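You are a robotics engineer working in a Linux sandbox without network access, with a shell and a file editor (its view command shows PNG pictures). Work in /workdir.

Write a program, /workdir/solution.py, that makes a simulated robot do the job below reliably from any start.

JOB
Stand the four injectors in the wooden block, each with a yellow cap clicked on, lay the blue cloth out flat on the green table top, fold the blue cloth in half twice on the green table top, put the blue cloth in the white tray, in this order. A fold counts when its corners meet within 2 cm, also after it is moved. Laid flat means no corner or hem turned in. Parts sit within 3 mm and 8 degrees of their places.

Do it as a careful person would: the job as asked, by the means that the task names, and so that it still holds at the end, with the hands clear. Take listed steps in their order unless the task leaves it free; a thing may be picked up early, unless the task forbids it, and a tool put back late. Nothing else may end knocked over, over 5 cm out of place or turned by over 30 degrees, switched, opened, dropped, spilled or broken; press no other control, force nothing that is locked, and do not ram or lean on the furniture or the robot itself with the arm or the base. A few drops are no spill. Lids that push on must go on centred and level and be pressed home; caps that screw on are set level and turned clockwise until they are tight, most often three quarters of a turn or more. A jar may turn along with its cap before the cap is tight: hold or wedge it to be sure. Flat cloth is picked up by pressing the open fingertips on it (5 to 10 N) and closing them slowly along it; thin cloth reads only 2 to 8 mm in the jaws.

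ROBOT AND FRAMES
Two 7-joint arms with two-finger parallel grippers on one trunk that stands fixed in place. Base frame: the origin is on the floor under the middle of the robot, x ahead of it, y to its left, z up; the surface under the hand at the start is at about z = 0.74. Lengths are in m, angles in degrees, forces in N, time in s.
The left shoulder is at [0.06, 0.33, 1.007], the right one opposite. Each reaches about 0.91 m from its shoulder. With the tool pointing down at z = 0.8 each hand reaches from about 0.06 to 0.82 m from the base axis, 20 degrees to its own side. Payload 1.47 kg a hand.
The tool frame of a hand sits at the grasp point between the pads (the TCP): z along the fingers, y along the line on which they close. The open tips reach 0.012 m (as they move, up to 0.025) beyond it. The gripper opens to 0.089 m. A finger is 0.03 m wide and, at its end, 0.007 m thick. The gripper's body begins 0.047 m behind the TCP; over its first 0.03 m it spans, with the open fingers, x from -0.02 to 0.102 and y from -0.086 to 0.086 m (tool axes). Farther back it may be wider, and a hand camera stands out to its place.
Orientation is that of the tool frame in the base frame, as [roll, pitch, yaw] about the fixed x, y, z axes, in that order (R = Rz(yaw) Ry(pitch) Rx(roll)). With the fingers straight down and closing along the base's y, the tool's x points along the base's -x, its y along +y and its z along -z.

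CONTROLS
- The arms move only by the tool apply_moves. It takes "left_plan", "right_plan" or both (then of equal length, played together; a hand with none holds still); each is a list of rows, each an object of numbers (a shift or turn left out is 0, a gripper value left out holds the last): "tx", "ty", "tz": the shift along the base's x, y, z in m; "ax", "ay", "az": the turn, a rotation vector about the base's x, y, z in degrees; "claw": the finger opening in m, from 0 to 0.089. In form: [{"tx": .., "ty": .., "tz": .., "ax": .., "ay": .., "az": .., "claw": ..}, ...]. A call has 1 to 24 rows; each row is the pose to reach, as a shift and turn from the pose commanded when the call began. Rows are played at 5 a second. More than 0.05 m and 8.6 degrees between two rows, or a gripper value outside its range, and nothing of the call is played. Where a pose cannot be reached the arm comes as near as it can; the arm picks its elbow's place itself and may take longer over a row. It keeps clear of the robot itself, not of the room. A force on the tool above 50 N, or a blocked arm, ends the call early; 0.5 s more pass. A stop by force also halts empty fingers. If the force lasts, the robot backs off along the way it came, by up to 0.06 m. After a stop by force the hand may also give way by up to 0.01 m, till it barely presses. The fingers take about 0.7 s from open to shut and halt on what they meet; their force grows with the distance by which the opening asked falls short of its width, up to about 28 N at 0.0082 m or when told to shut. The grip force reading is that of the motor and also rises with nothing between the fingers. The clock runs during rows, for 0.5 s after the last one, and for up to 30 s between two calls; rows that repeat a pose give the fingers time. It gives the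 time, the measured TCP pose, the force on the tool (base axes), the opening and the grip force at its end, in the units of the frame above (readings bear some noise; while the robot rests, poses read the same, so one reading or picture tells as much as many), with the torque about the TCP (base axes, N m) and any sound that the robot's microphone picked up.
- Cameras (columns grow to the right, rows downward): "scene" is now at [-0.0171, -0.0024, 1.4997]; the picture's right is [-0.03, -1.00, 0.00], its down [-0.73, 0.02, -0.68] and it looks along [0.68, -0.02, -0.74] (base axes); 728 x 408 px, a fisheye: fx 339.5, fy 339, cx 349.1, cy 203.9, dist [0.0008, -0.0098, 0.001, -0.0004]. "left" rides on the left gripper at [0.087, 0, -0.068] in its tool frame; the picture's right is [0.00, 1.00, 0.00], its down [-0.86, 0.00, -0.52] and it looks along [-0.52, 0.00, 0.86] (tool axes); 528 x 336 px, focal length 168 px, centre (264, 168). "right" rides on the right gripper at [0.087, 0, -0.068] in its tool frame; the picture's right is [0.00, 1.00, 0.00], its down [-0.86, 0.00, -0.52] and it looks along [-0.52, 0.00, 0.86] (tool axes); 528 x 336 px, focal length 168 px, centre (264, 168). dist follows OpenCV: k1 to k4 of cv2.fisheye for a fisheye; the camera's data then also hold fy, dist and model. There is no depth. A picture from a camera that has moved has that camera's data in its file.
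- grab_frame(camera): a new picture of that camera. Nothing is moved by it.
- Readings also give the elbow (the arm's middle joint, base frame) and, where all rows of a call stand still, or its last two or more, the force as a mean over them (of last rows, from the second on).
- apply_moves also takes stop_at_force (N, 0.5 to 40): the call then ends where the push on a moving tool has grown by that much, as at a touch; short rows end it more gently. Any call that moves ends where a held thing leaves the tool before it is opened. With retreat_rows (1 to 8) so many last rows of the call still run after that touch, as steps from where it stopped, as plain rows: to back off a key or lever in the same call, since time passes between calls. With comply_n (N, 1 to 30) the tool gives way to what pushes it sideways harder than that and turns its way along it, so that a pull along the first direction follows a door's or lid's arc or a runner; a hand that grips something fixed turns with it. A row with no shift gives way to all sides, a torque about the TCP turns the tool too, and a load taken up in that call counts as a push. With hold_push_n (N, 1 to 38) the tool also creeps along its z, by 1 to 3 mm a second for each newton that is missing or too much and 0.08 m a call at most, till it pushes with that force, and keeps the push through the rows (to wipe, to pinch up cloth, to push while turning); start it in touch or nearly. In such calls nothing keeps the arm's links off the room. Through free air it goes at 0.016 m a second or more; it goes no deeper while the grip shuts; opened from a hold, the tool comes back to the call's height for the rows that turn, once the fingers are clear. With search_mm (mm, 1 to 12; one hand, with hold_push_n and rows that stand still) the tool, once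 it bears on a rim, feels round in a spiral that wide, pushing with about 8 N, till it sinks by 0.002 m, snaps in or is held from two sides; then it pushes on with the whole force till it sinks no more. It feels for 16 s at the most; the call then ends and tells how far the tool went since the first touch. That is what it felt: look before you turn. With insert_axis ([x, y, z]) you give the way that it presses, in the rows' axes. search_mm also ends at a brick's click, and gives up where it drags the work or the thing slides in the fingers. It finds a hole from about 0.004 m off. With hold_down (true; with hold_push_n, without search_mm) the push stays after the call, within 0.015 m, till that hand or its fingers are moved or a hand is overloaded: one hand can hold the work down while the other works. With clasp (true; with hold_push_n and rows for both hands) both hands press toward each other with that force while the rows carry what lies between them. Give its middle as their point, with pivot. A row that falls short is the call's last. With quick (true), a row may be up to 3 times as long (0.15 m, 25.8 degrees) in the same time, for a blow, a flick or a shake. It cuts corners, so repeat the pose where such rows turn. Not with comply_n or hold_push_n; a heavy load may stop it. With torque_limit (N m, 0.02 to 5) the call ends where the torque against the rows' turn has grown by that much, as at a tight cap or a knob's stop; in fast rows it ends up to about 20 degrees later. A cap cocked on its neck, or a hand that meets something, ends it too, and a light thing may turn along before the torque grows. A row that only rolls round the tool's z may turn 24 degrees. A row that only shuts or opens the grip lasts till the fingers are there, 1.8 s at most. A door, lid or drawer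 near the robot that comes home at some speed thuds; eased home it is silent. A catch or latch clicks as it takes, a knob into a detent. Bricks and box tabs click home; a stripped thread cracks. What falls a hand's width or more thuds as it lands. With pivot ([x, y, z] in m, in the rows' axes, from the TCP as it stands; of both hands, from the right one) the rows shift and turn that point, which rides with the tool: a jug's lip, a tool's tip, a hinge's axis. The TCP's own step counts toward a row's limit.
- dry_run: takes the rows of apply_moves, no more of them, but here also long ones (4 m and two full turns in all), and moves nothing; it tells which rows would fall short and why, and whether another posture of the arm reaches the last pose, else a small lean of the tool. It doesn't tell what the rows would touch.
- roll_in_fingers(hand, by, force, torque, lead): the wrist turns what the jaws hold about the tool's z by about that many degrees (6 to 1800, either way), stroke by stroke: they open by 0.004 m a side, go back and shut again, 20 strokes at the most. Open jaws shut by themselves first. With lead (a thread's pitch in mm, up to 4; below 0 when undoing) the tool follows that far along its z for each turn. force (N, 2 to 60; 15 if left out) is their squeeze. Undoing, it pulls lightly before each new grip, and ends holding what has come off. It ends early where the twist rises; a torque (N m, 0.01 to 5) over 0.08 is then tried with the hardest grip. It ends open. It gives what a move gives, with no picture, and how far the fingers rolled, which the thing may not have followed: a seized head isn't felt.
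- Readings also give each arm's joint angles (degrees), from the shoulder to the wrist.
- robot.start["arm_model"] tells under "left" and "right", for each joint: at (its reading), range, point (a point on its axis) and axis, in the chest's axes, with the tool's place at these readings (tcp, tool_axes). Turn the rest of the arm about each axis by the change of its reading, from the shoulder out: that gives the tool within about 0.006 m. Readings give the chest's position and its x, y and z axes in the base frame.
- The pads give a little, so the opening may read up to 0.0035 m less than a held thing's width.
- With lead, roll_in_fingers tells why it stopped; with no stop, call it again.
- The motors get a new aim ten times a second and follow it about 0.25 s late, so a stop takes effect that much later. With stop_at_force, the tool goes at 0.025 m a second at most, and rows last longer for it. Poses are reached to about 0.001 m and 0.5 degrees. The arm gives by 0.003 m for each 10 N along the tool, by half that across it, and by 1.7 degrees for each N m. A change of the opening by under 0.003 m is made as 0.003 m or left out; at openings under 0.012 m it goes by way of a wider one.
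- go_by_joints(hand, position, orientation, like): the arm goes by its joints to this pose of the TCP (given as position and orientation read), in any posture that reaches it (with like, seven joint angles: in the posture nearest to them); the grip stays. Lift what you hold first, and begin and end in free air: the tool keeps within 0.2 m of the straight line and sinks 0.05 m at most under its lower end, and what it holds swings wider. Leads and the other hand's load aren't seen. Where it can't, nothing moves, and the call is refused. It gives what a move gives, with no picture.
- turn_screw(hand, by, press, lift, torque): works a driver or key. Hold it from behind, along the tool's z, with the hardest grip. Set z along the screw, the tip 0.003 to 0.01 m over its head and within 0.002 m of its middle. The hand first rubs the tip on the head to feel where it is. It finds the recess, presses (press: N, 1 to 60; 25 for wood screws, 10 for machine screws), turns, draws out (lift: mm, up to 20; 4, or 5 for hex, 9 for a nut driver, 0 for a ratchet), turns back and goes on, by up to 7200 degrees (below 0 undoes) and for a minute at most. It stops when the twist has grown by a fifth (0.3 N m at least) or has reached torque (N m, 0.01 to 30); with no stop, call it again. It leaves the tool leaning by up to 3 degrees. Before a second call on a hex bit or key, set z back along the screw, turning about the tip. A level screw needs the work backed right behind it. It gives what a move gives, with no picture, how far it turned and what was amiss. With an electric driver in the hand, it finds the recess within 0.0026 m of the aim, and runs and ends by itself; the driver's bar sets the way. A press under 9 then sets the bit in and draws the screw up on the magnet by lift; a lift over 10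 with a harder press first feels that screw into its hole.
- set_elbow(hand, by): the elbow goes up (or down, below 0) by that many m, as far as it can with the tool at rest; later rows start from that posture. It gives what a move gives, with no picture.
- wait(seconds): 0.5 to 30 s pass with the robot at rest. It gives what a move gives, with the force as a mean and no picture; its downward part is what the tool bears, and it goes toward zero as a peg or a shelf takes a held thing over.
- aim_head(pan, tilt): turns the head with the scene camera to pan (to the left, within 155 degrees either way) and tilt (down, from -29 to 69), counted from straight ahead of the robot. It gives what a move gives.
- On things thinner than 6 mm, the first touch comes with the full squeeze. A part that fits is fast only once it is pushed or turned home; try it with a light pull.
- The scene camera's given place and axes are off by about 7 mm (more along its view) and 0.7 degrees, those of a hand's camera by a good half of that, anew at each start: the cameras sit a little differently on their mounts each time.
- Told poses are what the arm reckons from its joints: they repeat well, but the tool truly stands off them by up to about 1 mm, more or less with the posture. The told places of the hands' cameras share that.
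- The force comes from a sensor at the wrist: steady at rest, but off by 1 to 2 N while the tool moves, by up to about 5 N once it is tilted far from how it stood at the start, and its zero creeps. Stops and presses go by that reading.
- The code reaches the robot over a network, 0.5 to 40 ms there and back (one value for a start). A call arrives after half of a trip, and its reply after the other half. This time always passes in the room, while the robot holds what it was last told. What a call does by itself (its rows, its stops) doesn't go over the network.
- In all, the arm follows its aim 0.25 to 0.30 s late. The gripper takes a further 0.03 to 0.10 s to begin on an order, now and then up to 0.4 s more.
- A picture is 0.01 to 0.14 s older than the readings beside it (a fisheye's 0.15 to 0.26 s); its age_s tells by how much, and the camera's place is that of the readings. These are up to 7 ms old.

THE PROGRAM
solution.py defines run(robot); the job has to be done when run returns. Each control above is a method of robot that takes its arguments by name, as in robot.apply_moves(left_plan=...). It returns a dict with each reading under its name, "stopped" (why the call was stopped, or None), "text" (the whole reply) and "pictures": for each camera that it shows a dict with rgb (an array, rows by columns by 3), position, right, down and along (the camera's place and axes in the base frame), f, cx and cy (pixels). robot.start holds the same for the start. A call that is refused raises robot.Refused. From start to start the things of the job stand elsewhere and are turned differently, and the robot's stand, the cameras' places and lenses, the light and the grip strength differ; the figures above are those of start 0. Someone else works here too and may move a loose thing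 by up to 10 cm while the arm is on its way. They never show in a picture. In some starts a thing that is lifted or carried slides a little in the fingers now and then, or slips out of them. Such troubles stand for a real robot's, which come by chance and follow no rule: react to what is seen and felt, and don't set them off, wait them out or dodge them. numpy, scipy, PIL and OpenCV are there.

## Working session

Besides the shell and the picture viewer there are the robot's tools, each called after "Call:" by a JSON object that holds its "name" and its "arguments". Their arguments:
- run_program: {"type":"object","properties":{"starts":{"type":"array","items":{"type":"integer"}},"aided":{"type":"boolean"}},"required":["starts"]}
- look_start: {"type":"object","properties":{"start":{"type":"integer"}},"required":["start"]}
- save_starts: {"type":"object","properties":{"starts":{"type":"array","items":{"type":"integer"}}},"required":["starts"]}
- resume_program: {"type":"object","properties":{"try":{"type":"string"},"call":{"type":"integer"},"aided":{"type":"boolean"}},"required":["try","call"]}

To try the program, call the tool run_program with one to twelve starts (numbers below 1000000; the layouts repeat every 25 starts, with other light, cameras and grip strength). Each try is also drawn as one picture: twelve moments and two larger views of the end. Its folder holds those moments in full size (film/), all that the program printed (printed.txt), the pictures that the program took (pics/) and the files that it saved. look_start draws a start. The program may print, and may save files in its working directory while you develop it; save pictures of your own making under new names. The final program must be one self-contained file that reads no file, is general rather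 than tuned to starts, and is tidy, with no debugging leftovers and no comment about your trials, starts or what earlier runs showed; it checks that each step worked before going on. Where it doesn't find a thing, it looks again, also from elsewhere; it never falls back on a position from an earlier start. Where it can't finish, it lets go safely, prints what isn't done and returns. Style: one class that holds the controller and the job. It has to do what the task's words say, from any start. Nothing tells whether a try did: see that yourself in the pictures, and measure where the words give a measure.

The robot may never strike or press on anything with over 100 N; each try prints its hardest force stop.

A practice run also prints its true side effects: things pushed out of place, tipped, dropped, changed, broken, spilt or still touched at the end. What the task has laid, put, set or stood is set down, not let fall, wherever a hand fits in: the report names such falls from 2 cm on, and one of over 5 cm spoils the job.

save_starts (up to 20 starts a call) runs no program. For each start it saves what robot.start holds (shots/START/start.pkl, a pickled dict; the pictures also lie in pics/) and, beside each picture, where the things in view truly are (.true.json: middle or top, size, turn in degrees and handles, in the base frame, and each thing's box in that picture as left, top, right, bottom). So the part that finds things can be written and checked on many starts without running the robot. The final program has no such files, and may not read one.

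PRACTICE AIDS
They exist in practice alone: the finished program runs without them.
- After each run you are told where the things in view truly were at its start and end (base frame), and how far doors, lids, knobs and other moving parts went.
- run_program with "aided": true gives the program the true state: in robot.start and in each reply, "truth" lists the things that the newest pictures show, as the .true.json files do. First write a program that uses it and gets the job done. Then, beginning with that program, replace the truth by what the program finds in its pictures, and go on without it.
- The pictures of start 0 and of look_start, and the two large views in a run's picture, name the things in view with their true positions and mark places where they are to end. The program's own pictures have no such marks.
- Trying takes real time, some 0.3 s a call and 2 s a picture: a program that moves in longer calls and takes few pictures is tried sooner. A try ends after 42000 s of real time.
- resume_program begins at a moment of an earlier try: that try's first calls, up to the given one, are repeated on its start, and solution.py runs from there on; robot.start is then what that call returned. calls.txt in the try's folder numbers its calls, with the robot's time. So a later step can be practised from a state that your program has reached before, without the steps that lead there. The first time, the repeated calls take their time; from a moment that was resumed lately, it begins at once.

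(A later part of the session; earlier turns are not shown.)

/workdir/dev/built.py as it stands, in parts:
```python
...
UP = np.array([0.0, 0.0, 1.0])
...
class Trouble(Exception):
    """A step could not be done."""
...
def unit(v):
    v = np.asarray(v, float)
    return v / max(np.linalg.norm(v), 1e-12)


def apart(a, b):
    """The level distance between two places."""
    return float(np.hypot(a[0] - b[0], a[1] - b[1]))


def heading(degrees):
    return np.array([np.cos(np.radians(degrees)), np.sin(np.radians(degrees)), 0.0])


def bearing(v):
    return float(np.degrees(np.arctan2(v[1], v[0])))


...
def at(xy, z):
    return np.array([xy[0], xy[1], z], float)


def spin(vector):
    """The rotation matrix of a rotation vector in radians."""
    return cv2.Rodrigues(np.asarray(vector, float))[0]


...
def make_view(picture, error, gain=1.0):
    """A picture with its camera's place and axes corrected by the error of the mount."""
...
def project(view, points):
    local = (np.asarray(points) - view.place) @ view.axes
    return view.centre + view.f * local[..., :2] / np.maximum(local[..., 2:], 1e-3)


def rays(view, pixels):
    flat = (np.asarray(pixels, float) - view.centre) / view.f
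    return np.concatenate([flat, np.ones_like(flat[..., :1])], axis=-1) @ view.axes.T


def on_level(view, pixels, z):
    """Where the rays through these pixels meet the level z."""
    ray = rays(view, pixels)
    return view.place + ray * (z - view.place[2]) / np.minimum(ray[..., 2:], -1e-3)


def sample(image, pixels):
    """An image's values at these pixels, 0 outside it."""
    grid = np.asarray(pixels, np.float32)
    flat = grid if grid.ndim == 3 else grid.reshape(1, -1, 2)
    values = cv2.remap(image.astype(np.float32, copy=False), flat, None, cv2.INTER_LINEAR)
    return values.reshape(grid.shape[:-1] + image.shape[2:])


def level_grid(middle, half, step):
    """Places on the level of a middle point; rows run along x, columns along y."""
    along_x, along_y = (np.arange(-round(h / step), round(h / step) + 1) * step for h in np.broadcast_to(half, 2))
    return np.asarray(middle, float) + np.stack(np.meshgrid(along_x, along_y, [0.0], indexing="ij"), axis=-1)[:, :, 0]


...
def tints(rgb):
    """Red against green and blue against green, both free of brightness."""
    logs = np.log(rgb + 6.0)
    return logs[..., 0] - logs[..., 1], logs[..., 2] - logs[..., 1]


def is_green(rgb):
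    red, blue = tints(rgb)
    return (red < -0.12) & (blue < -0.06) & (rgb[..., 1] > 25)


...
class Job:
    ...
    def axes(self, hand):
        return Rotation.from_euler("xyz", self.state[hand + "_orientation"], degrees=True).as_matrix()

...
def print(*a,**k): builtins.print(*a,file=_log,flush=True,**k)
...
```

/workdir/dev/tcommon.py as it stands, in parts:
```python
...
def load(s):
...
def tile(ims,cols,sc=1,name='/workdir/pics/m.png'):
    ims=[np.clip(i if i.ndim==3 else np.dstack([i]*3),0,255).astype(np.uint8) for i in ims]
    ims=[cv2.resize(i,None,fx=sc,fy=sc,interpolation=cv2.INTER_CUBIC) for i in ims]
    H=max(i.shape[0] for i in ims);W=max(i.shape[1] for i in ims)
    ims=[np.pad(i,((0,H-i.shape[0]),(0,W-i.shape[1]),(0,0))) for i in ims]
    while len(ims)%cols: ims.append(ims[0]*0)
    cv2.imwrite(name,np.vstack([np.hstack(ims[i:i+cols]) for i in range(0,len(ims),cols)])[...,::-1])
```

```bash
cd /workdir && cat runs/024_start5/log.txt runs/024_start13/log.txt | cut -c1-200
```

```text
lifted #8 [0.5702 0.3439 0.9003] [ 0.   0.1 -1.6] 0.0253 False
block [0.472, 0.275, 0.777] -90.0
down #12 [0.4732 0.3448 0.8676] [ 0.2  0.3 -1.9] 0.0253 True
block [0.472, 0.276, 0.777] -90.0
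down2 #18 [0.4736 0.3446 0.8415] [-0.2  0.1  0.1] 0.0253 True
lifted #24 [0.5698 0.2984 0.8997] [ 0.3  0.  -2. ] 0.0253 False
block [0.472, 0.276, 0.777] -90.0
down #28 [0.4709 0.3006 0.8675] [ 0.2 -1.  -0.4] 0.0253 True
block [0.469, 0.276, 0.777] -90.0
down2 #34 [0.4708 0.3001 0.8418] [ 0.1 -0.3 -1.9] 0.0253 True
lifted #40 [0.5698 0.252  0.8998] [ 0.5  0.  -2.1] 0.0253 False
block [0.469, 0.276, 0.777] -90.0
down #44 [0.4671 0.2502 0.8686] [ 0.4  1.3 -1.1] 0.0253 True
block [0.468, 0.276, 0.777] -91.0
down2 #50 [0.4672 0.251  0.8416] [ 1.   2.8 -1.3] 0.0253 True
lifted #56 [0.57   0.2061 0.9006] [ 0.1  0.  -2. ] 0.0253 False
block [0.467, 0.276, 0.777] -91.0
down #60 [0.469  0.2056 0.8682] [ 0.4  0.  -1.8] 0.0253 True
block [0.469, 0.276, 0.777] -90.0
down2 #66 [0.4698 0.2052 0.8411] [ 0.2  0.  -1.3] 0.0253 True
block [0.469, 0.276, 0.777] -90.0
cap grip #73 [0.3563 0.3524 0.7819] [0.1 0.  0.7] 0.0167 False
block [0.469, 0.276, 0.777] -90.0
down #78 [0.4699 0.3453 0.8777] [ 0.2 -0.4  1. ] 0.0167 True
down #79 [0.4703 0.345  0.8769] [ 0.3 -0.2  0.5] 0.0167 True
[([0.469, 0.344, 0.846], 0), ([0.391, 0.323, 0.759], 0), ([0.357, 0.251, 0.759], 0), ([0.533, 0.341, 0.759], 0)]
touch #86 [0.4703 0.3449 0.8783] [-0.3  0.2  0.4] 0.0 True
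  #87 TEXT heard: snap
press #87 [0.4749 0.345  0.8766] [-9.8 -0.9 37.6] 0.0 False
  #88 SHORT left [0.4749 0.345  0.9066] [0.4699 0.3449 0.8852] [  3.8  -4.9  -5.7 136.8  -1.   48.1 -91.3]
[([0.47, 0.344, 0.845], 0), ([0.392, 0.323, 0.759], 0), ([0.358, 0.251, 0.759], 0), ([0.534, 0.341, 0.759], 0)]
cap grip #93 [0.3577 0.2509 0.7822] [ 0.2 -0.2  0.2] 0.0173 False
block [0.47, 0.276, 0.777] -90.0
down #98 [0.4693 0.2994 0.8785] [ 1.1 -0.2  0.8] 0.0173 True
down #99 [0.4693 0.2995 0.8696] [0.8 0.  0.9] 0.0173 True
[([0.47, 0.344, 0.845], 0), ([0.392, 0.323, 0.759], 0), ([0.469, 0.299, 0.846], 0), ([0.534, 0.341, 0.759], 0)]
touch #106 [0.4696 0.2999 0.8782] [-0.1  0.1  0.4] 0.0 True
  #107 TEXT heard: snap
press #107 [0.4748 0.2993 0.8767] [-8.   0.2 38.3] 0.0 False
  #108 SHORT left [0.4748 0.2993 0.9067] [0.4685 0.2997 0.885 ] [  7.3  -4.9  -2.9 136.9  -0.6  48.  -85.2]
[([0.471, 0.344, 0.845], 0), ([0.392, 0.323, 0.759], 0), ([0.47, 0.299, 0.845], 0), ([0.534, 0.341, 0.759], 0)]
cap grip #113 [0.3916 0.3231 0.782 ] [-0.2 -0.1  0.1] 0.0173 False
block [0.47, 0.276, 0.777] -90.0
down #118 [0.4691 0.2513 0.8775] [0.9 0.1 1.1] 0.0173 True
down #119 [0.4692 0.251  0.8695] [0.4 0.4 2. ] 0.0173 True
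[([0.471, 0.344, 0.845], 0), ([0.469, 0.252, 0.846], 0), ([0.47, 0.299, 0.845], 0), ([0.534, 0.341, 0.759], 0)]
touch #126 [0.4694 0.2508 0.8782] [-0.1 -0.3  0.7] 0.0 True
  #127 TEXT heard: snap
press #127 [0.4742 0.2499 0.8771] [-7.8  2.3 36.3] 0.0 False
  #128 SHORT left [0.4742 0.2499 0.9071] [0.4686 0.2504 0.8854] [ 10.7  -3.8   0.2 135.6   0.5  48.1 -79.3]
[([0.471, 0.344, 0.845], 0), ([0.471, 0.252, 0.845], 0), ([0.471, 0.299, 0.845], 0), ([0.534, 0.341, 0.759], 0)]
lifted #8 [0.6701 0.2938 0.9003] [-0.1 -0.2 -1.8] 0.0252 False
block [0.572, 0.225, 0.777] -90.0
down #12 [0.5729 0.2943 0.8669] [ 0.  -0.2 -1.6] 0.0252 True
block [0.573, 0.226, 0.777] -90.0
down2 #18 [0.5737 0.2953 0.8417] [-0.2  0.   0.3] 0.0252 True
lifted #24 [0.6704 0.2481 0.9006] [ 0.1  0.  -1.9] 0.0252 False
block [0.573, 0.226, 0.777] -90.0
down #28 [0.5717 0.2498 0.8665] [ 0.1 -0.2 -1.7] 0.0252 True
block [0.571, 0.227, 0.777] -90.0
down2 #34 [0.5709 0.2505 0.8411] [ 0.1 -0.5 -1.9] 0.0252 True
lifted #40 [0.6703 0.2021 0.9005] [-0.1  0.  -1.2] 0.0252 False
block [0.571, 0.227, 0.777] -90.0
down #44 [0.5691 0.2011 0.8682] [ 0.  -0.4 -1.4] 0.0252 True
block [0.57, 0.226, 0.777] -91.0
down2 #50 [0.5702 0.2017 0.8417] [-0.5  0.5  0.3] 0.0252 True
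lifted #56 [0.6704 0.1557 0.8999] [ 0.   0.  -1.5] 0.0252 False
block [0.57, 0.226, 0.777] -91.0
down #60 [0.5731 0.1551 0.8697] [-0.3  0.1 -1.6] 0.0252 True
block [0.572, 0.226, 0.777] -90.0
down2 #66 [0.5735 0.1559 0.8416] [ 0.1  0.2 -2.1] 0.0252 True
block [0.572, 0.226, 0.777] -90.0
cap grip #73 [0.4579 0.2327 0.7819] [ 0.  -0.3  0.5] 0.0168 False
block [0.572, 0.226, 0.777] -90.0
down #78 [0.5728 0.2952 0.8691] [ 0.  -0.2  0.7] 0.0168 True
down #79 [0.5732 0.2949 0.8691] [-0.9  0.1  1.3] 0.0168 True
[([0.464, 0.317, 0.759], 0), ([0.573, 0.296, 0.846], 0), ([0.624, 0.223, 0.759], 0), ([0.469, 0.177, 0.759], 0)]
touch #86 [0.5724 0.2951 0.8775] [-0.1 -0.2  1.1] 0.0 True
  #87 TEXT heard: snap
press #87 [0.5777 0.2946 0.8761] [-11.6   1.6  39.7] 0.0 False
  #88 SHORT left [0.5777 0.2946 0.9061] [0.5726 0.2959 0.881 ] [ -1.4  13.7   5.5 114.7  -1.7  51.5 -84.6]
[([0.464, 0.317, 0.759], 0), ([0.574, 0.295, 0.845], 0), ([0.624, 0.223, 0.759], 0), ([0.469, 0.177, 0.759], 0)]
cap grip #93 [0.4644 0.3176 0.7825] [ 0.1 -0.5  0.6] 0.0168 False
block [0.573, 0.226, 0.777] -90.0
down #98 [0.5726 0.2499 0.8697] [0.2 0.  1. ] 0.0168 True
down #99 [0.5729 0.2498 0.8697] [-0.2  0.2  1.6] 0.0168 True
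[([0.573, 0.25, 0.846], 0), ([0.574, 0.295, 0.845], 0), ([0.624, 0.223, 0.759], 0), ([0.469, 0.177, 0.759], 0)]
touch #106 [0.5722 0.2497 0.8774] [0.  0.  1.5] 0.0 True
  #107 TEXT heard: snap
press #107 [0.577  0.2488 0.876 ] [-10.9   1.4  38.5] 0.0 False
  #108 SHORT left [0.577  0.2488 0.906 ] [0.5722 0.2493 0.8815] [  1.3  14.5   8.2 113.7  -2.7  51.7 -79.2]
[([0.574, 0.25, 0.845], 0), ([0.574, 0.295, 0.845], 0), ([0.624, 0.223, 0.759], 0), ([0.469, 0.177, 0.759], 0)]
cap grip #113 [0.4686 0.1773 0.7819] [ 0.3 -0.1  1. ] 0.0172 False
block [0.574, 0.226, 0.777] -90.0
down #118 [0.573  0.2004 0.8787] [0.2 0.  0.7] 0.0172 True
down #119 [0.5736 0.1998 0.8778] [-0.1 -0.1  0.3] 0.0172 True
[([0.574, 0.25, 0.845], 0), ([0.574, 0.295, 0.845], 0), ([0.624, 0.223, 0.759], 0), ([0.573, 0.2, 0.851], 27)]
touch #126 [0.5737 0.2007 0.8852] [-0.1  0.6  1.5] 0.0 True
  #127 TEXT heard: snap
press #127 [0.5771 0.1985 0.8763] [-9.8  1.3 37.7] 0.0 False
  #128 SHORT left [0.5771 0.1985 0.9063] [0.5727 0.2012 0.8816] [  3.9  16.6  11.1 110.9  -4.1  52.8 -72.9]
[([0.575, 0.25, 0.845], 0), ([0.575, 0.295, 0.845], 0), ([0.624, 0.223, 0.759], 0), ([0.575, 0.204, 0.845], 0)]
```

```bash
cd /workdir
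cat > /tmp/g.py <<'E'
exec(open('/workdir/dev/tcommon.py').read())
V,T=load(12)
b=[t for t in T if t['name']=='injector board'][0]['centre']
for t,v in V.items():
    if t[:3]!='cal': print(t,v.place-[b[0],b[1],0.74],v.axes[:,2],v.axes[:,0])
print([t for t in T if 'laundry' in t['name']])
V3,_=load(3)
tile([V['top0'].rgb[:260,90:440]*1.2,V['side'].rgb[:260,90:440]*1.2,V['front'].rgb[:260,90:440]*1.2,V3['top3'].rgb[:260,90:440]*1.2,V3['side'].rgb[:260,90:440]*1.2,V3['front'].rgb[:260,90:440]*1.2],3,1.5)
E
python3 /tmp/g.py
```

```text
survey_left [0.043 0.036 0.435] [-0.111  0.012 -0.994] [-0.02 -1.   -0.01]
survey_right [ 0.038 -0.524  0.434] [-0.103  0.012 -0.995] [-0.012 -1.    -0.011]
top0 [-0.067 -0.079  0.267] [-0.104  0.01  -0.995] [-0.013 -1.    -0.009]
top1 [-0.067  0.061  0.265] [-0.112  0.009 -0.994] [-0.022 -1.    -0.006]
top2 [0.043 0.062 0.267] [-0.104  0.01  -0.995] [-0.013 -1.    -0.009]
top3 [0.043 0.001 0.266] [-0.111  0.009 -0.994] [-0.022 -1.    -0.006]
top4 [ 0.043 -0.079  0.267] [-0.112  0.007 -0.994] [-0.013 -1.    -0.006]
side [ 0.056 -0.2    0.243] [-0.128  0.419 -0.899] [-0.955 -0.297 -0.003]
front [-0.04  -0.013  0.267] [ 0.179 -0.013 -0.984] [-0.132 -0.991 -0.011]
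[{'name': 'laundry tray', 'centre': [0.42, 0.597, 0.762], 'size': [0.29, 0.264, 0.045], 'yaw': -90.0, 'tilt': 0, 'foot_top_z': [0.74, 0.785]}]
```

View /workdir/pics/m.png

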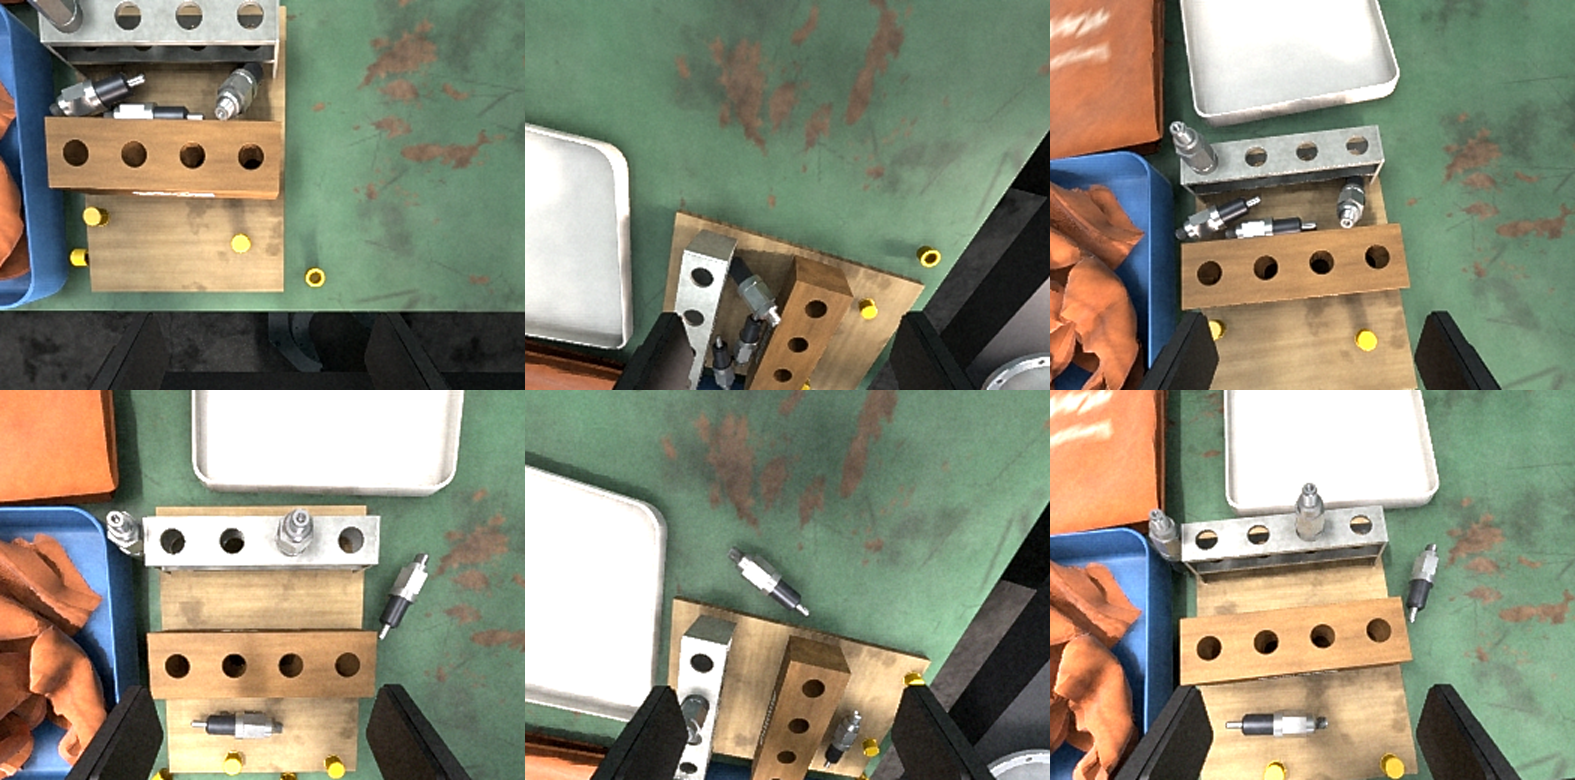

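```bash
cd /workdir && cat > dev/03_shapes.py <<'E'

# ---------------------------------------------------------------------- shapes

# Round things as stacked cylinders (from, to, radius) along an axis that points up when they stand.
PROFILES = {"injector": np.array([(-45, -30, 3.5), (-30, -1.5, 9.5), (-1.5, 29, 12), (29, 35, 8), (35, 45, 6)]) / 1000,
            "cap": np.array([(-7, 7, 8.5)]) / 1000}
SIZES = {"block": (0.054, 0.184, 0.050), "rack": (0.0365, 0.182, 0.048), "board": (0.270, 0.200, 0.012),
         "tray": (0.235, 0.235, 0.022), "basket": (0.264, 0.290, 0.045)}
RACK_ON_BOARD = 0.090
HOLES = np.array([0.069, 0.023, -0.023, -0.069])
HOLE_RADIUS = 0.010


def make_box(top, yaw, size):
    """An upright box, given by the middle of its top."""
    half = np.asarray(size, float) / 2
    return Record(top=np.asarray(top, float), yaw=yaw, half=half, place=top - half * UP, turn=spin(UP * np.radians(yaw)))


def make_thing(kind, place, axis):
    return Record(kind=kind, place=np.asarray(place, float), axis=unit(axis))


def holes_of(box):
    return box.top + np.outer(HOLES, box.turn[:, 1])


def box_distance(box, points):
    beyond = np.abs((points - box.place) @ box.turn) - box.half
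    return np.linalg.norm(np.maximum(beyond, 0), axis=-1) + np.minimum(beyond.max(axis=-1), 0)


def thing_distance(thing, points):
    along = (points - thing.place) @ thing.axis
    across = np.sqrt(np.maximum(((points - thing.place) ** 2).sum(axis=-1) - along ** 2, 0))
    nearest = np.inf
    for low, high, radius in PROFILES[thing.kind]:
        ends, side = np.maximum(low - along, along - high), across - radius
        nearest = np.minimum(nearest, np.hypot(np.maximum(ends, 0), np.maximum(side, 0)) + np.minimum(np.maximum(ends, side), 0))
    return nearest


def depth_below(kind, rise):
    """How far a thing reaches below its middle when its axis has this upward part."""
    low, high, radius = PROFILES[kind].T
    rise = np.asarray(rise, float)[..., None]
    return (np.maximum(-low * rise, -high * rise) + radius * np.sqrt(np.maximum(1 - rise ** 2, 0))).max(axis=-1)


def frame_of(axis):
    """Axes whose third is the given one and whose first is level."""
    level = unit(np.cross(UP, axis)) if abs(axis[2]) < 0.999 else unit(np.cross([0.0, 1.0, 0.0], axis))
    return np.column_stack([level, np.cross(axis, level), axis])


def skin_of(thing):
    """Points on the surface of a thing."""
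    ring = np.array([heading(angle) for angle in range(0, 360, 45)])
    local = [ring * radius + UP * along for low, high, radius in PROFILES[thing.kind] for along in np.linspace(low, high, 3)]
    return thing.place + np.vstack(local) @ frame_of(thing.axis).T


def entry_depth(box, origin, directions):
    """How far rays run before they enter a box; infinite for those that miss it."""
    start, slope = (origin - box.place) @ box.turn, directions @ box.turn + 1e-9
    one, two = (-box.half - start) / slope, (box.half - start) / slope
    enter, leave = np.minimum(one, two).max(axis=-1), np.maximum(one, two).min(axis=-1)
    return np.where((enter < leave) & (enter > 0), enter, np.inf)


def outline_distance(thing, origin, directions):
    """How far rays of unit length pass outside a thing (below 0: through it)."""
    offset = thing.place - origin
    miss = directions * (directions @ offset)[:, None] - offset
    facing = directions @ thing.axis
    sine = np.sqrt(np.maximum(1 - facing ** 2, 1e-6))
    along = miss @ thing.axis / sine
    across = np.sqrt(np.maximum((miss ** 2).sum(axis=1) - along ** 2, 0))
    angles = np.radians([0, 12, 28, 48, 69, 90])[:, None]
    girth = np.sqrt((np.cos(angles) * facing) ** 2 + np.sin(angles) ** 2)
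    nearest = np.inf
    for low, high, radius in PROFILES[thing.kind]:
        past = np.maximum(low * sine - along, along - high * sine)
        nearest = np.minimum(nearest, (past * np.cos(angles) + across * np.sin(angles) - radius * girth).max(axis=0))
    return nearest

E
cat > dev/04_finding.py <<'E'

# ---------------------------------------------------------------------- finding things

def ramp(value, low, high):
    return np.clip((value - low) / (high - low), 0, 1)


def read_colours(view):
    """Give a view a map for each colour that tells things apart."""
    red, blue = tints(cv2.GaussianBlur(view.rgb, (0, 0), 0.6))
    view.light = view.rgb.mean(axis=-1)
    grey = np.exp(-(red ** 2 + blue ** 2) / 0.15 ** 2)
    view.maps = {"injector": ramp(grey, 0.15, 0.6),
                 "cap": ramp(-blue, 0.5, 0.7) * ramp(-red, -0.45, -0.35) * ramp(view.light, 25, 45),
                 "steel": ramp(grey, 0.15, 0.6) * ramp(view.light, 55, 85),
                 "wood": np.exp(-((red - 0.3) ** 2 + (blue + 0.37) ** 2) / 0.17 ** 2) * ramp(view.light, 35, 60),
                 "blue": ramp(blue, 0.08, 0.2) * ramp(-red, 0.05, 0.15),
                 "green": is_green(view.rgb).astype(np.float32)}
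    return view


def evidence(views, colour, places):
    """How much of a colour the views show at these places, and how many of them see each."""
    total = count = 0.0
    for view in views:
        pixels = project(view, places)
        seen = sample(view.free, pixels)
        total, count = total + seen * sample(view.maps[colour], pixels), count + seen
    return total / np.maximum(count, 0.5), count


def box_pattern(name, places):
    """Weights for the colour at places on the level of a box's top, in the box's axes."""
    half = np.array(SIZES[name][:2]) / 2
    beyond = (np.abs(places[..., :2]) - half).max(axis=-1)
    parts = [((beyond < 0) & (beyond > (-0.012 if name == "basket" else -1)), 1.0), ((beyond > 0) & (beyond < 0.012), -0.6)]
    if name in ("block", "rack"):
        hole = np.hypot(places[..., :1], places[..., 1:2] - HOLES).min(axis=-1) < HOLE_RADIUS
        parts = [(parts[0][0] & ~hole, 1.0), parts[1], (hole, -0.6 if name == "block" else -0.1)]
    return sum(mask * weight / mask.sum() for mask, weight in parts).astype(np.float32)


def fit_edges(views, name, box):
    """The box moved till the outline of its top lies on edges of the pictures, and how clear these edges are."""
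    run = np.linspace(-0.85, 0.85, 24)
    sides = [(normal, np.roll(normal, 1)) for normal in np.array([(1, 0), (-1, 0), (0, 1), (0, -1)], float)]
    points = [at((normal + part * along) * box.half[:2], 0) for normal, along in sides for part in run]
    normals = [at(normal, 0) for normal, _ in sides for _ in run]
    if name in ("block", "rack"):
        for hole, angle in product(HOLES, range(0, 360, 30)):
            points.append([0, hole, 0] + heading(angle) * HOLE_RADIUS)
            normals.append(heading(angle))
    points, normals = np.array(points), np.array(normals)

    def moved(change):
        return make_box(box.top + at(change, 0) * 0.001, box.yaw + change[2] * 0.5, 2 * box.half)

    def dullness(change, reach):
        trial = moved(change)
        pairs = trial.top + np.stack([points + normals * reach, points - normals * reach]) @ trial.turn.T
        total = count = 0.0
        for view in views:
            pixels = project(view, pairs)
            (outer, inner), seen = sample(view.rgb, pixels), sample(view.free, pixels).min(axis=0)
            contrast = np.linalg.norm(outer - inner, axis=1) / (np.linalg.norm(outer + inner, axis=1) + 40)
            total, count = total + seen @ np.sqrt(contrast), count + seen.sum()
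        return -total / max(count, len(points) / 2)

    change = np.zeros(3)
    for reach, stride in ((0.003, 2.5), (0.001, 0.8)):
        simplex = change + np.vstack([np.zeros(3), np.eye(3) * stride])
        fit = minimize(dullness, change, args=(reach,), method="Nelder-Mead",
                       options={"initial_simplex": simplex, "xatol": 0.05, "fatol": 1e-3})
        change = fit.x
    return moved(change), -fit.fun + np.mean([dullness(change + off, 0.001) for off in ([5, 5, 0], [-5, -5, 0])])


def find_box(views, name, middle, reach, turns=range(-90, 90, 4)):
    """The box of this name whose top lies on the level of the middle and within reach of it, with its scores."""
    colour = {"block": "wood", "rack": "steel", "tray": "steel", "basket": "blue"}[name]
    step = 0.002 if name in ("block", "rack") else 0.004
    radius = np.hypot(*SIZES[name][:2]) / 2 + 0.015
    grid, patch = level_grid(middle, np.add(reach, radius), step), level_grid(np.zeros(3), radius, step)
    shown, best = evidence(views, colour, grid)[0].astype(np.float32), (-np.inf, None)
    for yaw in turns:
        score = cv2.matchTemplate(shown, box_pattern(name, patch @ spin(UP * np.radians(yaw))), cv2.TM_CCORR)
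        if score.max() > best[0]:
            row, column = np.add(np.unravel_index(np.argmax(score), score.shape), len(patch) // 2)
            best = (float(score.max()), make_box(grid[row, column], yaw, SIZES[name]))
    box, clearness = fit_edges(views, name, best[1])
    box.match, box.clearness = best[0], clearness
    return box


def table_edges(views, middle):
    """The lines (normal and offset) that bound the green top."""
    grid = level_grid(middle, (0.55, 0.9), 0.004)
    green = ndimage.binary_opening(evidence(views, "green", grid)[0] > 0.45, iterations=2)
    labels, count = ndimage.label(green)
    if count == 0:
        raise Trouble("the green table top is not in view")
    largest = labels == np.argmax(np.bincount(labels[green]))
    corners = cv2.boxPoints(cv2.minAreaRect(grid[largest][:, :2].astype(np.float32))).astype(float)
    normals = np.array([unit(a + b - 2 * corners.mean(axis=0)) for a, b in zip(corners, np.roll(corners, 1, axis=0))])
    return np.column_stack([normals, (normals * corners).sum(axis=1)])


def inside_by(edges, places):
    """How far places lie inside the table's edges."""
    return (edges[:, 2] - np.asarray(places)[..., :2] @ edges[:, :2].T).min(axis=-1)


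def prepare(view, scene):
    """Work out for each pixel how far it can see, and whether an injector would stand out there."""
    directions = rays(view, np.dstack(np.indices(view.free.shape)[::-1]))
    view.directions = directions / np.linalg.norm(directions, axis=-1, keepdims=True)
    depths = {name: entry_depth(make_box(box.top + UP * 0.001, box.yaw, 2 * box.half + 0.003), view.place, view.directions)
              for name, box in scene.boxes.items() if name != "board"}
    view.depth = np.minimum.reduce([depths[name] for name in ("block", "rack", "basket")]).clip(0, 9).astype(np.float32)
    ground = view.place + directions * (scene.table - view.place[2]) / np.minimum(directions[..., 2:], -1e-3)
    plain = np.isinf(depths["rack"]) & np.isinf(depths["tray"]) & (inside_by(scene.edges, ground) > 0.004)
    view.telling = {"injector": view.free & plain, "cap": view.free.copy()}


def window(view, thing, margin):
    """The rows and columns of the pixels that pass near a thing, and how far outside it they pass."""
    pixels = project(view, skin_of(thing))
    spare = margin * view.f / max((thing.place - view.place) @ view.axes[:, 2], 0.05) + 1
    low = np.clip(pixels.min(axis=0) - spare, 0, view.free.shape[::-1]).astype(int)
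    high = np.clip(pixels.max(axis=0) + spare + 1, 0, view.free.shape[::-1]).astype(int)
    rows, columns = np.mgrid[low[1]:high[1], low[0]:high[0]].reshape(2, -1)
    outside = outline_distance(thing, view.place, view.directions[rows, columns])
    return rows[outside < margin], columns[outside < margin], outside[outside < margin]


def claim(views, thing):
    """Take the pixels of a known thing out of the search for others."""
    for view in views:
        rows, columns, _ = window(view, thing, 0.002)
        for kind in {thing.kind, "cap" if thing.kind == "injector" else "injector"}:
            if kind == thing.kind:
                view.telling[kind][rows, columns] = False
            else:
                view.telling[kind][rows, columns] &= view.maps[kind][rows, columns] > 0.5


def fit_outline(views, thing, vary, count):
    """The thing, changed by vary, whose outline agrees best with its colour in the views."""
    patches = []
    for view in views:
        rows, columns, _ = window(view, thing, 0.007)
        distance = np.linalg.norm(thing.place - view.place)
        use = view.telling[thing.kind][rows, columns] & (view.depth[rows, columns] > distance - 0.012)
        if use.sum() > 10:
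            patches.append((view.place, view.directions[rows[use], columns[use]], 0.45 * distance / view.f,
                            view.maps[thing.kind][rows[use], columns[use]]))
    if not patches:
        return Record(**vars(thing), covered=0.0, misfit=1.0, pixels=0.0)
    shown = np.concatenate([patch[3] for patch in patches])

    def drawn(change):
        trial = vary(thing, change)
        return np.concatenate([0.5 - 0.5 * np.tanh(outline_distance(trial, origin, directions) / (2 * blur))
                               for origin, directions, blur, _ in patches])

    fit = least_squares(lambda change: np.r_[drawn(change - 10) - shown, 0.05 * (change - 10)], np.full(count, 10.0),
                        diff_step=0.02, ftol=1e-3, xtol=1e-3, max_nfev=15)
    model = drawn(fit.x - 10)
    pixels = max(model.sum(), 1.0)
    return Record(**vars(vary(thing, fit.x - 10)), covered=model @ shown / max(model @ model, 1.0),
                  misfit=((model - shown) ** 2).sum() / pixels, pixels=pixels)


def freely(thing, change):
    frame = frame_of(thing.axis)
    return make_thing(thing.kind, thing.place + change[:3] * 0.001, thing.axis + frame[:, :2] @ change[3:] * 0.03)


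def on_its_level(thing, change):
    return make_thing(thing.kind, thing.place + at(change, 0) * 0.001, spin(UP * change[2] * 0.1) @ thing.axis)


def best_guess(views, scene, origin, direction):
    """The injector on a ray that agrees best with the views."""
    axes = np.array([heading(turn) * np.cos(rise) + UP * np.sin(rise) for rise in np.radians([-30, -15, -3, 8, 22, 37, 52, 66, 79, 90])
                     for turn in np.linspace(0, 360, max(int(40 * np.cos(rise)), 1), endpoint=False)])
    spots = origin + np.outer((scene.table + np.arange(0.012, 0.125, 0.006) - origin[2]) / direction[2], direction)
    places = spots[:, None, None] - np.arange(-0.02, 0.031, 0.008)[:, None, None] * axes
    axes = np.broadcast_to(axes, places.shape).reshape(-1, 3)
    places = places.reshape(-1, 3)
    height = places[:, 2] - depth_below("injector", axes[:, 2]) - scene.table
    perched = (axes[:, 2] > 0.85) & (box_distance(scene.boxes["block"], places - 0.04 * axes) < 0.003)
    keep = (height > -0.005) & ((height < 0.018) | perched)
    places, axes = places[keep], axes[keep]
    marks = np.array([(along, 0, 1) for along in (-41, -33, 33, 41)] + [(along, side, 1) for along in (-24, -12, 0, 12, 24) for side in (-6, 6)]
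                     + [(along, side, -0.5) for along in (-36, -18, 0, 18, 36) for side in (-17, 17)] + [(-53, 0, -1), (53, 0, -1)])
    total = np.zeros(len(places))
    for view in views:
        sight = places - view.place
        distance = np.linalg.norm(sight, axis=1, keepdims=True)
        across = np.cross(axes, sight / distance)
        sine = np.linalg.norm(across, axis=1, keepdims=True) + 1e-6
        pixels = project(view, places[:, None] + 0.001 * (marks[:, :1] * axes[:, None] + marks[:, 1:2] * (across / sine)[:, None]))
        told = sample(view.telling["injector"], pixels) * (sample(view.depth, pixels) > distance - 0.012)
        grey, steel = sample(view.maps["injector"], pixels), sample(view.maps["steel"], pixels)
        told[:, -2:] *= sine > 0.4
        total += (told * np.where(marks[:, 2] > 0, 2 * grey - 1, marks[:, 2] * grey)).sum(axis=1)
        total += ((told * (2 * steel - grey))[:, 4:14] @ np.sign(marks[4:14, 0])) * 0.3 * sine[:, 0]
    best = np.argmax(total)
    return make_thing("injector", places[best], axes[best])


def fit_injector(views, guess):
    return fit_outline(views, make_thing("injector", *(lambda first: (first.place, first.axis))(
        fit_outline(views, make_thing("injector", guess.place, guess.axis), freely, 5))), freely, 5)


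def support_under(scene, place):
    """The levels on which a thing at this place may rest."""
    board = scene.boxes["board"]
    beyond = box_distance(board, at(place, board.place[2]))
    beyond = beyond if beyond > -0.005 else -1.0
    return [level for level, fits in ((scene.table, beyond > -0.004), (board.top[2], beyond < 0.004)) if fits]


def fit_cap(views, scene, spots):
    """The cap near one of these spots, standing, upside down or on its side."""
    fits = [fit_outline(views, make_thing("cap", at(spot, level + depth_below("cap", axis[2])), axis), on_its_level, 3)
            for spot, level in spots for axis in (UP, heading(0), heading(60), heading(120))]
    cap = min(fits, key=lambda fit: fit.misfit)
    frame = frame_of(cap.axis)[:, :2].T
    ring = np.array([heading(angle)[:2] for angle in range(0, 360, 45)]) @ frame
    shade = {}
    for end in (1, -1):
        face, votes = cap.place + end * 0.007 * cap.axis, [(0.0, 0.02)]
        for view in views:
            sight = view.place - face
            facing, (bore, rim) = end * unit(sight) @ cap.axis, project(view, face + np.stack([ring * 0.003, ring * 0.0072]))
            if facing > 0.25 and sample(view.free, bore).min() > 0.9 and sample(view.depth, bore).min() > np.linalg.norm(sight):
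                darker = 1 - sample(view.light, bore).mean() / max(np.median(sample(view.light, rim)), 1.0)
                votes.append((darker - 0.15, facing ** 2 * (0.15 / np.linalg.norm(sight)) ** 2))
        shade[end] = np.dot(*np.transpose(votes))
    cap.sure = abs(shade[1] - shade[-1])
    if shade[1] > shade[-1]:
        cap.axis = -cap.axis
    return cap


def is_sound(thing):
    return thing.covered > 0.8 and thing.misfit < 0.45 and thing.pixels > 60


def find_loose(views, scene, kind, wanted):
    """Things of a kind that lie or stand about, found by explaining the thickest patches of their colour."""
    found, spent = [], [np.zeros(view.free.shape, np.uint8) for view in views]
    for _ in range(wanted + 8):
        seeds = []
        for view, used in zip(views, spent):
            reach = (scene.table + 0.015 - view.place[2]) / np.minimum(view.directions[..., 2], -1e-3)
            ground = view.place + view.directions * reach[..., None]
            open_ground = (np.abs(ground[..., :2] - scene.area[0]) < scene.area[1]).all(axis=-1) & (view.depth > reach - 0.06)
            patch = (cv2.blur(view.maps[kind], (3, 3)) > 0.5) & view.telling[kind] & open_ground & (used == 0)
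            thickness = cv2.distanceTransform(patch.astype(np.uint8), cv2.DIST_L2, 3) * reach.clip(0, 0.4) / view.f
            seeds.append((thickness.max(), np.unravel_index(np.argmax(thickness), thickness.shape)))
        index = int(np.argmax([seed[0] for seed in seeds]))
        view, (thickness, (row, column)) = views[index], seeds[index]
        if len(found) == wanted or thickness < (0.005 if kind == "injector" else 0.003):
            break
        cv2.circle(spent[index], (int(column), int(row)), 12, 1, -1)
        if kind == "injector":
            thing = fit_injector(views, best_guess(views, scene, view.place, view.directions[row, column]))
        else:
            spots = [(on_level(view, [column, row], level + 0.008), level) for level in (scene.table, scene.boxes["board"].top[2])]
            spots = [(spot, level) for spot, level in spots if level in support_under(scene, spot)] or spots
            thing = fit_cap(views, scene, spots)
        if DEBUG: print('   try', kind, thing.place, thing.axis, 'cov %.2f mis %.2f px %d' % (thing.covered, thing.misfit, thing.pixels), index, row, column)
        if is_sound(thing):
            found.append(thing)
            claim(views, thing)
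    return found


def filled_holes(views, box):
    """Which holes of the block or the rack hold an injector."""
    disc = np.array([heading(angle) * radius for angle in range(0, 360, 45) for radius in (0.003, 0.007)])
    filled = []
    for hole in holes_of(box):
        shown = [(sample(np.maximum(view.maps["steel"], view.maps["cap"]), pixels)).mean() for view in views
                 for pixels in [project(view, hole + disc)] if sample(view.free, pixels).min() > 0.9]
        filled.append(float(np.quantile(shown, 0.25)) if shown else 0.0)
    return filled

E
cat > dev/t2.py <<'E'
DEBUG=0
exec(open('/workdir/dev/tcommon.py').read())
DEBUG=int(sys.argv[1])
for s in map(int,sys.argv[2:]):
    V,T=load(s); [read_colours(v) for v in V.values()]
    g=lambda n:[t for t in T if t['name']==n]
    t0=time.time(); S=[V['survey_left'],V['survey_right']]; W=[V[k] for k in ('top0','top2','top3','top4','side')]
    sc=Record(table=0.74,boxes={}); sc.edges=table_edges(S,at([0.7,0],0.74))
    B=sc.boxes
    B['block']=find_box(S,'block',at([0.5,0.25],0.802),(0.25,0.3)); b0=B['block']
    B['rack']=find_box(S,'rack',at(b0.top,0.80),0.15); B['tray']=find_box(S,'tray',at([0.75,0.2],0.762),0.3,range(-44,46,4)); B['basket']=find_box(S,'basket',at([0.5,0.5],0.785),0.25,range(-44,46,4))
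    print('==',s,'edge',sc.edges[np.argmin(sc.edges[:,0])],'t %.1f'%(time.time()-t0))
    tr=np.array(g('carrying block')[0]['centre'])
    ref={'block':tr,'rack':tr+[0.098,0,0],'tray':g('white tray')[0]['centre'],'basket':g('laundry tray')[0]['centre']}
    out=lambda k:'%s %s %.1f m%.2f c%.2f'%(k,((B[k].top-ref[k])[:2]*1000).round(1),B[k].yaw,B[k].match,B[k].clearness)
    print('  ',*[out(k) for k in B],g('white tray')[0]['yaw']+90)
    t0=time.time()
    for k in ('block','rack'): B[k]=find_box(W,k,B[k].top,0.12,range(-30,31,4))
    print('  ',out('block'),out('rack'),'holes',np.array(filled_holes(W,B['block'])),np.array(filled_holes(W,B['rack'])),'t %.1f'%(time.time()-t0))
    r=B['rack']; B['board']=make_box(at(r.top-RACK_ON_BOARD*r.turn[:,0],0.752),r.yaw,SIZES['board'])
    sc.area=(B['board'].top[:2]+[0.02,-0.17],np.array([0.2,0.32]))
    for v in W: prepare(v,sc)
    n=0
    for h,f in zip(holes_of(r),filled_holes(W,r)):
        if f>0.5: n+=1; claim(W,make_thing('injector',h+0.002*UP,UP))
    for kind,name,w in (('injector','tested injector',4-n),('cap','yellow dust cap',4)):
        F=find_loose(W,sc,kind,w)
        if len(F)<w: print('   MISSING',kind,w-len(F))
        for f in F:
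            t=min(g(name),key=lambda t:np.linalg.norm(f.place-t['centre']))
            print('   ',kind[:3],((f.place-t['centre'])*1000).round(1),'tilt %.0f/%d head %.0f/%d'%(np.degrees(np.arccos(f.axis[2])),t['tilt'],bearing(f.axis),t['yaw']),'cov %.2f mis %.2f px %d'%(f.covered,f.misfit,f.pixels),'%.2f'%getattr(f,'sure',0))
    print('   t %.1f'%(time.time()-t0))
E
python3 dev/t2.py 0 0 3 12
```

```text
== 0 edge [-1.     0.    -0.264] t 0.4
   block [-2.3  1.1] 0.1 m0.48 c0.15 rack [-1.9  2.7] 0.3 m0.80 c0.19 tray [-1.1 -0. ] -6.6 m0.78 c0.15 basket [0.  4.9] -0.3 m0.51 c0.11 -7.0
   block [-0.4  0.3] -0.1 m0.61 c0.26 rack [-0.  0.] -0.2 m0.75 c0.23 holes [0.001 0.    0.    0.   ] [0.018 0.013 0.548 0.766] t 0.1
    inj [-0.6  0.  -1.1] tilt 92/94 head -101/80 cov 0.89 mis 0.10 px 3786 0.00
    inj [-1.9 -0.2  2.9] tilt 90/94 head -83/96 cov 0.81 mis 0.16 px 2858 0.00
    cap [-1.3  0.7  0. ] tilt 0/0 head 0/-96 cov 1.04 mis 0.09 px 557 0.11
    cap [-1.  -0.4  1.5] tilt 90/0 head 128/127 cov 1.01 mis 0.13 px 576 0.03
    cap [-1.9  0.4  0. ] tilt 0/0 head 0/31 cov 1.04 mis 0.06 px 533 0.07
    cap [-2.1  0.4  0. ] tilt 180/180 head -180/-14 cov 0.93 mis 0.12 px 448 0.39
   t 1.5
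== 3 edge [-1.     0.019 -0.264] t 0.4
   block [-1.4  2.5] -0.1 m0.53 c0.20 rack [-2.1  3.3] -0.2 m0.77 c0.15 tray [-12.9   4.7] 3.3 m0.87 c0.03 basket [-4.2  1.3] 0.7 m0.65 c0.12 -2.0
   block [ 1.1 -1.3] 0.2 m0.50 c0.19 rack [-1.   0.2] 0.4 m0.75 c0.15 holes [0.006 0.031 0.033 0.039] [0.092 0.123 0.884 0.155] t 0.2
    inj [ 0.6  2.8 -5.2] tilt 93/90 head -26/-114 cov 0.92 mis 0.08 px 4401 0.00
    inj [-217.2 -219.3  -16.8] tilt 117/90 head 111/-114 cov 1.00 mis 0.31 px 1271 0.00
    inj [-219.  -328.4  -17.3] tilt 72/90 head -85/-114 cov 1.00 mis 0.17 px 630 0.00
   MISSING cap 1
    cap [ 1.6  0.8 -2. ] tilt 0/90 head 0/88 cov 0.96 mis 0.18 px 596 0.42
    cap [3.3 0.8 0. ] tilt 0/0 head 0/-95 cov 0.95 mis 0.10 px 552 0.16
    cap [ 1.2  0.3 -1. ] tilt 0/89 head 0/47 cov 0.86 mis 0.17 px 578 0.24
   t 1.9
== 12 edge [-1.     0.011 -0.263] t 0.4
   block [6.1 6.8] -1.6 m0.46 c0.06 rack [2.5 0.3] -0.6 m0.67 c0.13 tray [ 1.6 -0.4] 3.3 m0.81 c0.18 basket [3.1 1.6] -0.7 m0.67 c0.19 4.0
   block [0.6 0.5] -2.0 m0.66 c0.28 rack [ 4.  -0.7] -0.6 m0.81 c0.27 holes [0.    0.005 0.    0.003] [0.938 0.03  0.172 0.179] t 0.2
    inj [0.6 0.7 3.8] tilt 96/90 head 108/-161 cov 0.99 mis 0.10 px 3707 0.00
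    inj [ 2.1 -0.4  1.1] tilt 52/53 head 159/-53 cov 0.91 mis 0.09 px 3320 0.00
    inj [0.7 1.1 2.3] tilt 94/90 head 89/0 cov 0.99 mis 0.06 px 3258 0.00
    cap [0.8 4.5 0.5] tilt 90/90 head -24/0 cov 0.83 mis 0.21 px 386 0.01
    cap [-0.1  1.2  0. ] tilt 0/0 head 0/-115 cov 0.95 mis 0.11 px 538 0.15
    cap [-1.2  1.3  0. ] tilt 180/180 head -180/-105 cov 0.86 mis 0.12 px 413 0.36
    cap [1.2 0.4 0. ] tilt 0/0 head 0/-101 cov 0.82 mis 0.13 px 387 0.10
   t 1.6
```

```bash
cd /workdir && cat > /tmp/g.py <<'E'
DEBUG=0
exec(open('/workdir/dev/tcommon.py').read())
ims=[]
for s,idx in ((0,None),(3,None),(12,None)):
    V,T=load(s)
    caps=[t for t in T if 'cap' in t['name']]
    caps=sorted(caps,key=lambda t:abs(t['tilt']-90))[:2]
    for t in caps:
        for k in ('top0','top1','top3','side','front'):
            v=read_colours(V[k]); p=project(v,np.array(t['centre']))
            g=p+np.dstack(np.meshgrid(np.arange(-14,14,0.2),np.arange(-14,14,0.2)))
            a=sample(v.rgb,g); m=sample(v.maps['cap'],g)
            a[68:72,68:72]=(255,0,0)
            ims+= [a,m*255]
tile(ims,10)
E
python3 /tmp/g.py
```

```text
(no output)
```

View /workdir/pics/m.png

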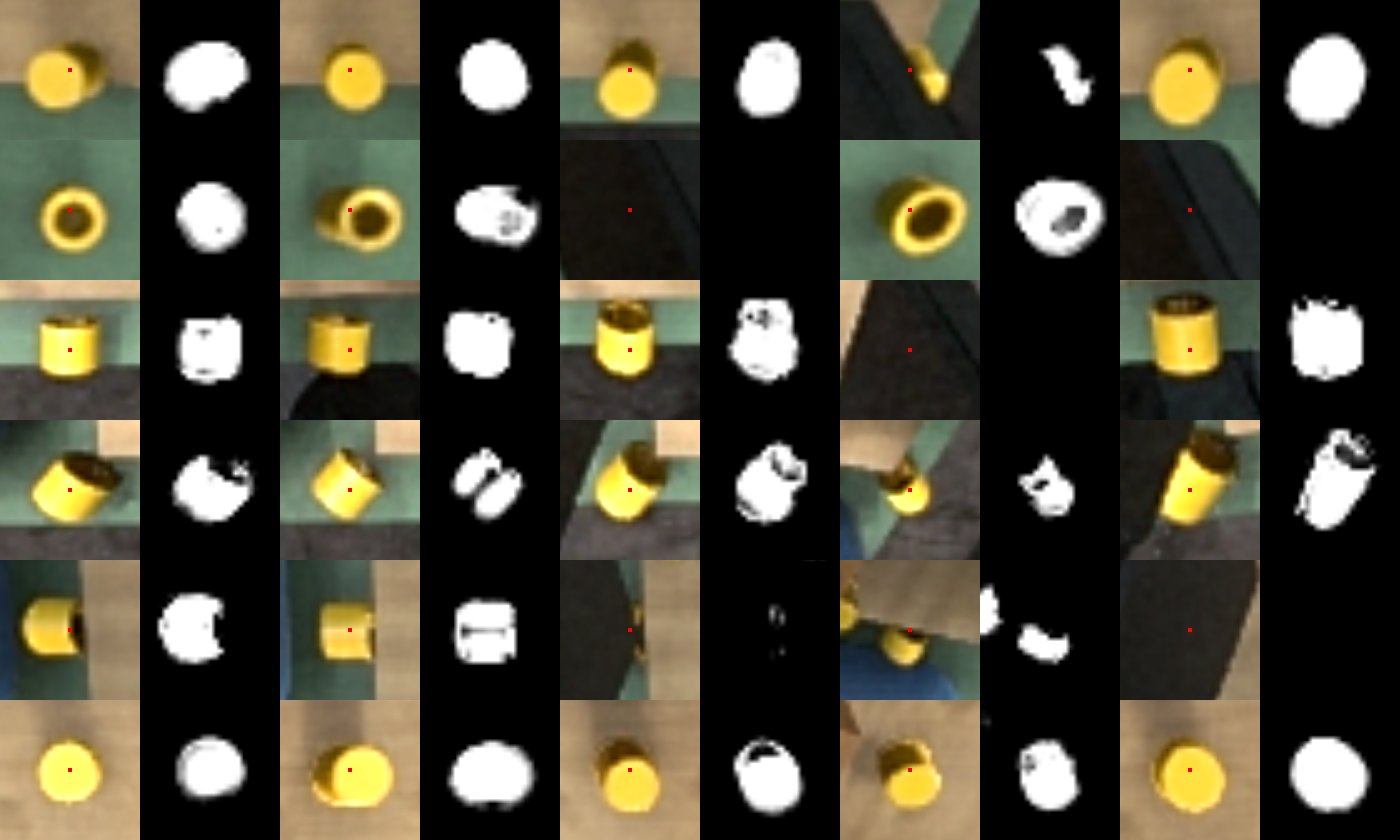

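```bash
cd /workdir && cat dev/e10.py | cut -c1-220; cat > /tmp/g.py <<'E'
DEBUG=0
exec(open('/workdir/dev/tcommon.py').read())
import json
from PIL import Image
ims=[]
V,T=load(12); b=np.array([0.43,0.325,0.74])
v=V['top0']
# vertical plane at rack front
g=b+np.array([0.072,0,0])+np.arange(0.11,-0.11,-0.0003)[None,:,None]*[0,1,0]+np.arange(0.07,0,-0.0003)[:,None,None]*UP
im=np.clip(sample(v.rgb,project(v,g))*1.8,0,255)
for k in range(7): im[int(k*0.01/0.0003),::6]=(255,0,0)
ims.append(im)
f=sorted(glob.glob('/workdir/runs/024_start5/pics/*right.png'))[-1]; p=json.load(open(f[:-3]+'json')); p=p.get('camera',p); p['rgb']=np.array(Image.open(f))[...,:3]
v=make_view(p,np.zeros(6)); b=np.array([0.48,0.275,0.74])
g=b+np.array([0,0.127,0])+np.arange(-0.2,0.2,0.0006)[None,:,None]*[1,0,0]+np.arange(0.18,-0.01,-0.0006)[:,None,None]*UP
im=np.clip(sample(v.rgb,project(v,g))*1.5,0,255)
for k in range(10): im[int(k*0.02/0.0006),::6]=(255,0,0)
ims.append(im)
tile(ims,2)
E
python3 /tmp/g.py
```

```text
def campose(cam,yaw,pitch):
    a=np.array([yaw,pitch,0.]); return (np.array(cam)-attitude(a)@CAMERA_AT,a)
def run(robot):
    j=Dbg(robot); t0=time.time(); D={}
    bd=np.array(j.things('injector board')[0]['centre']); bx,by=bd[:2]
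    def shot(h,tag):
        j.call('wait',seconds=0.5); p=j.pic(h); D[tag]=dict(p,hand=h,tcp=j.position(h),axes=j.axes(h),truth=j.truth)
    j.settle('left',[0.42,0.36,1.08],(0,-25,0)); j.settle('right',[0.42,-0.2,1.08],(0,-25,0))
    shot('left','survey_left'); shot('right','survey_right')
    F=np.array([bx+0.02,by-0.36,0.74])
    for h in ('right','left'):
        az=j.azimuth(h,F)
        for i,(dy,pitch,ht) in enumerate(((-80,-20,0.22),(0,-40,0.22),(0,0,0.18),(80,-20,0.22))):
            a=(az+dy,pitch,0); view=attitude(a)@[-0.52,0,0.86]
            cam=F-view*ht/-view[2]-heading(az+dy)*0.03
            j.follow({h:[campose(cam,az+dy,pitch)]}); shot(h,'cal_%s%d'%(h,i))
        if h=='right': j.follow({h:[([0.42,-0.42,1.05],(0,0,0))]})
    j.move('left',j.position('left')+[0,0,0.06])
    for i,(dx,dy) in enumerate(((-0.07,-0.08),(-0.07,0.06),(0.04,0.06),(0.04,0),(0.04,-0.08))):
        j.follow({'left':[campose([bx+dx,by+dy,1.01],0,-25)]}); shot('left','top%d'%i)
    j.follow({'left':[campose([bx+0.04,by-0.22,0.98],-90,0)]}); shot('left','side')
    j.follow({'left':[campose([bx-0.06,by,1.01],0,-45)]}); shot('left','front')
    pickle.dump(D,open('data.pkl','wb')); print(time.time()-t0)
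```

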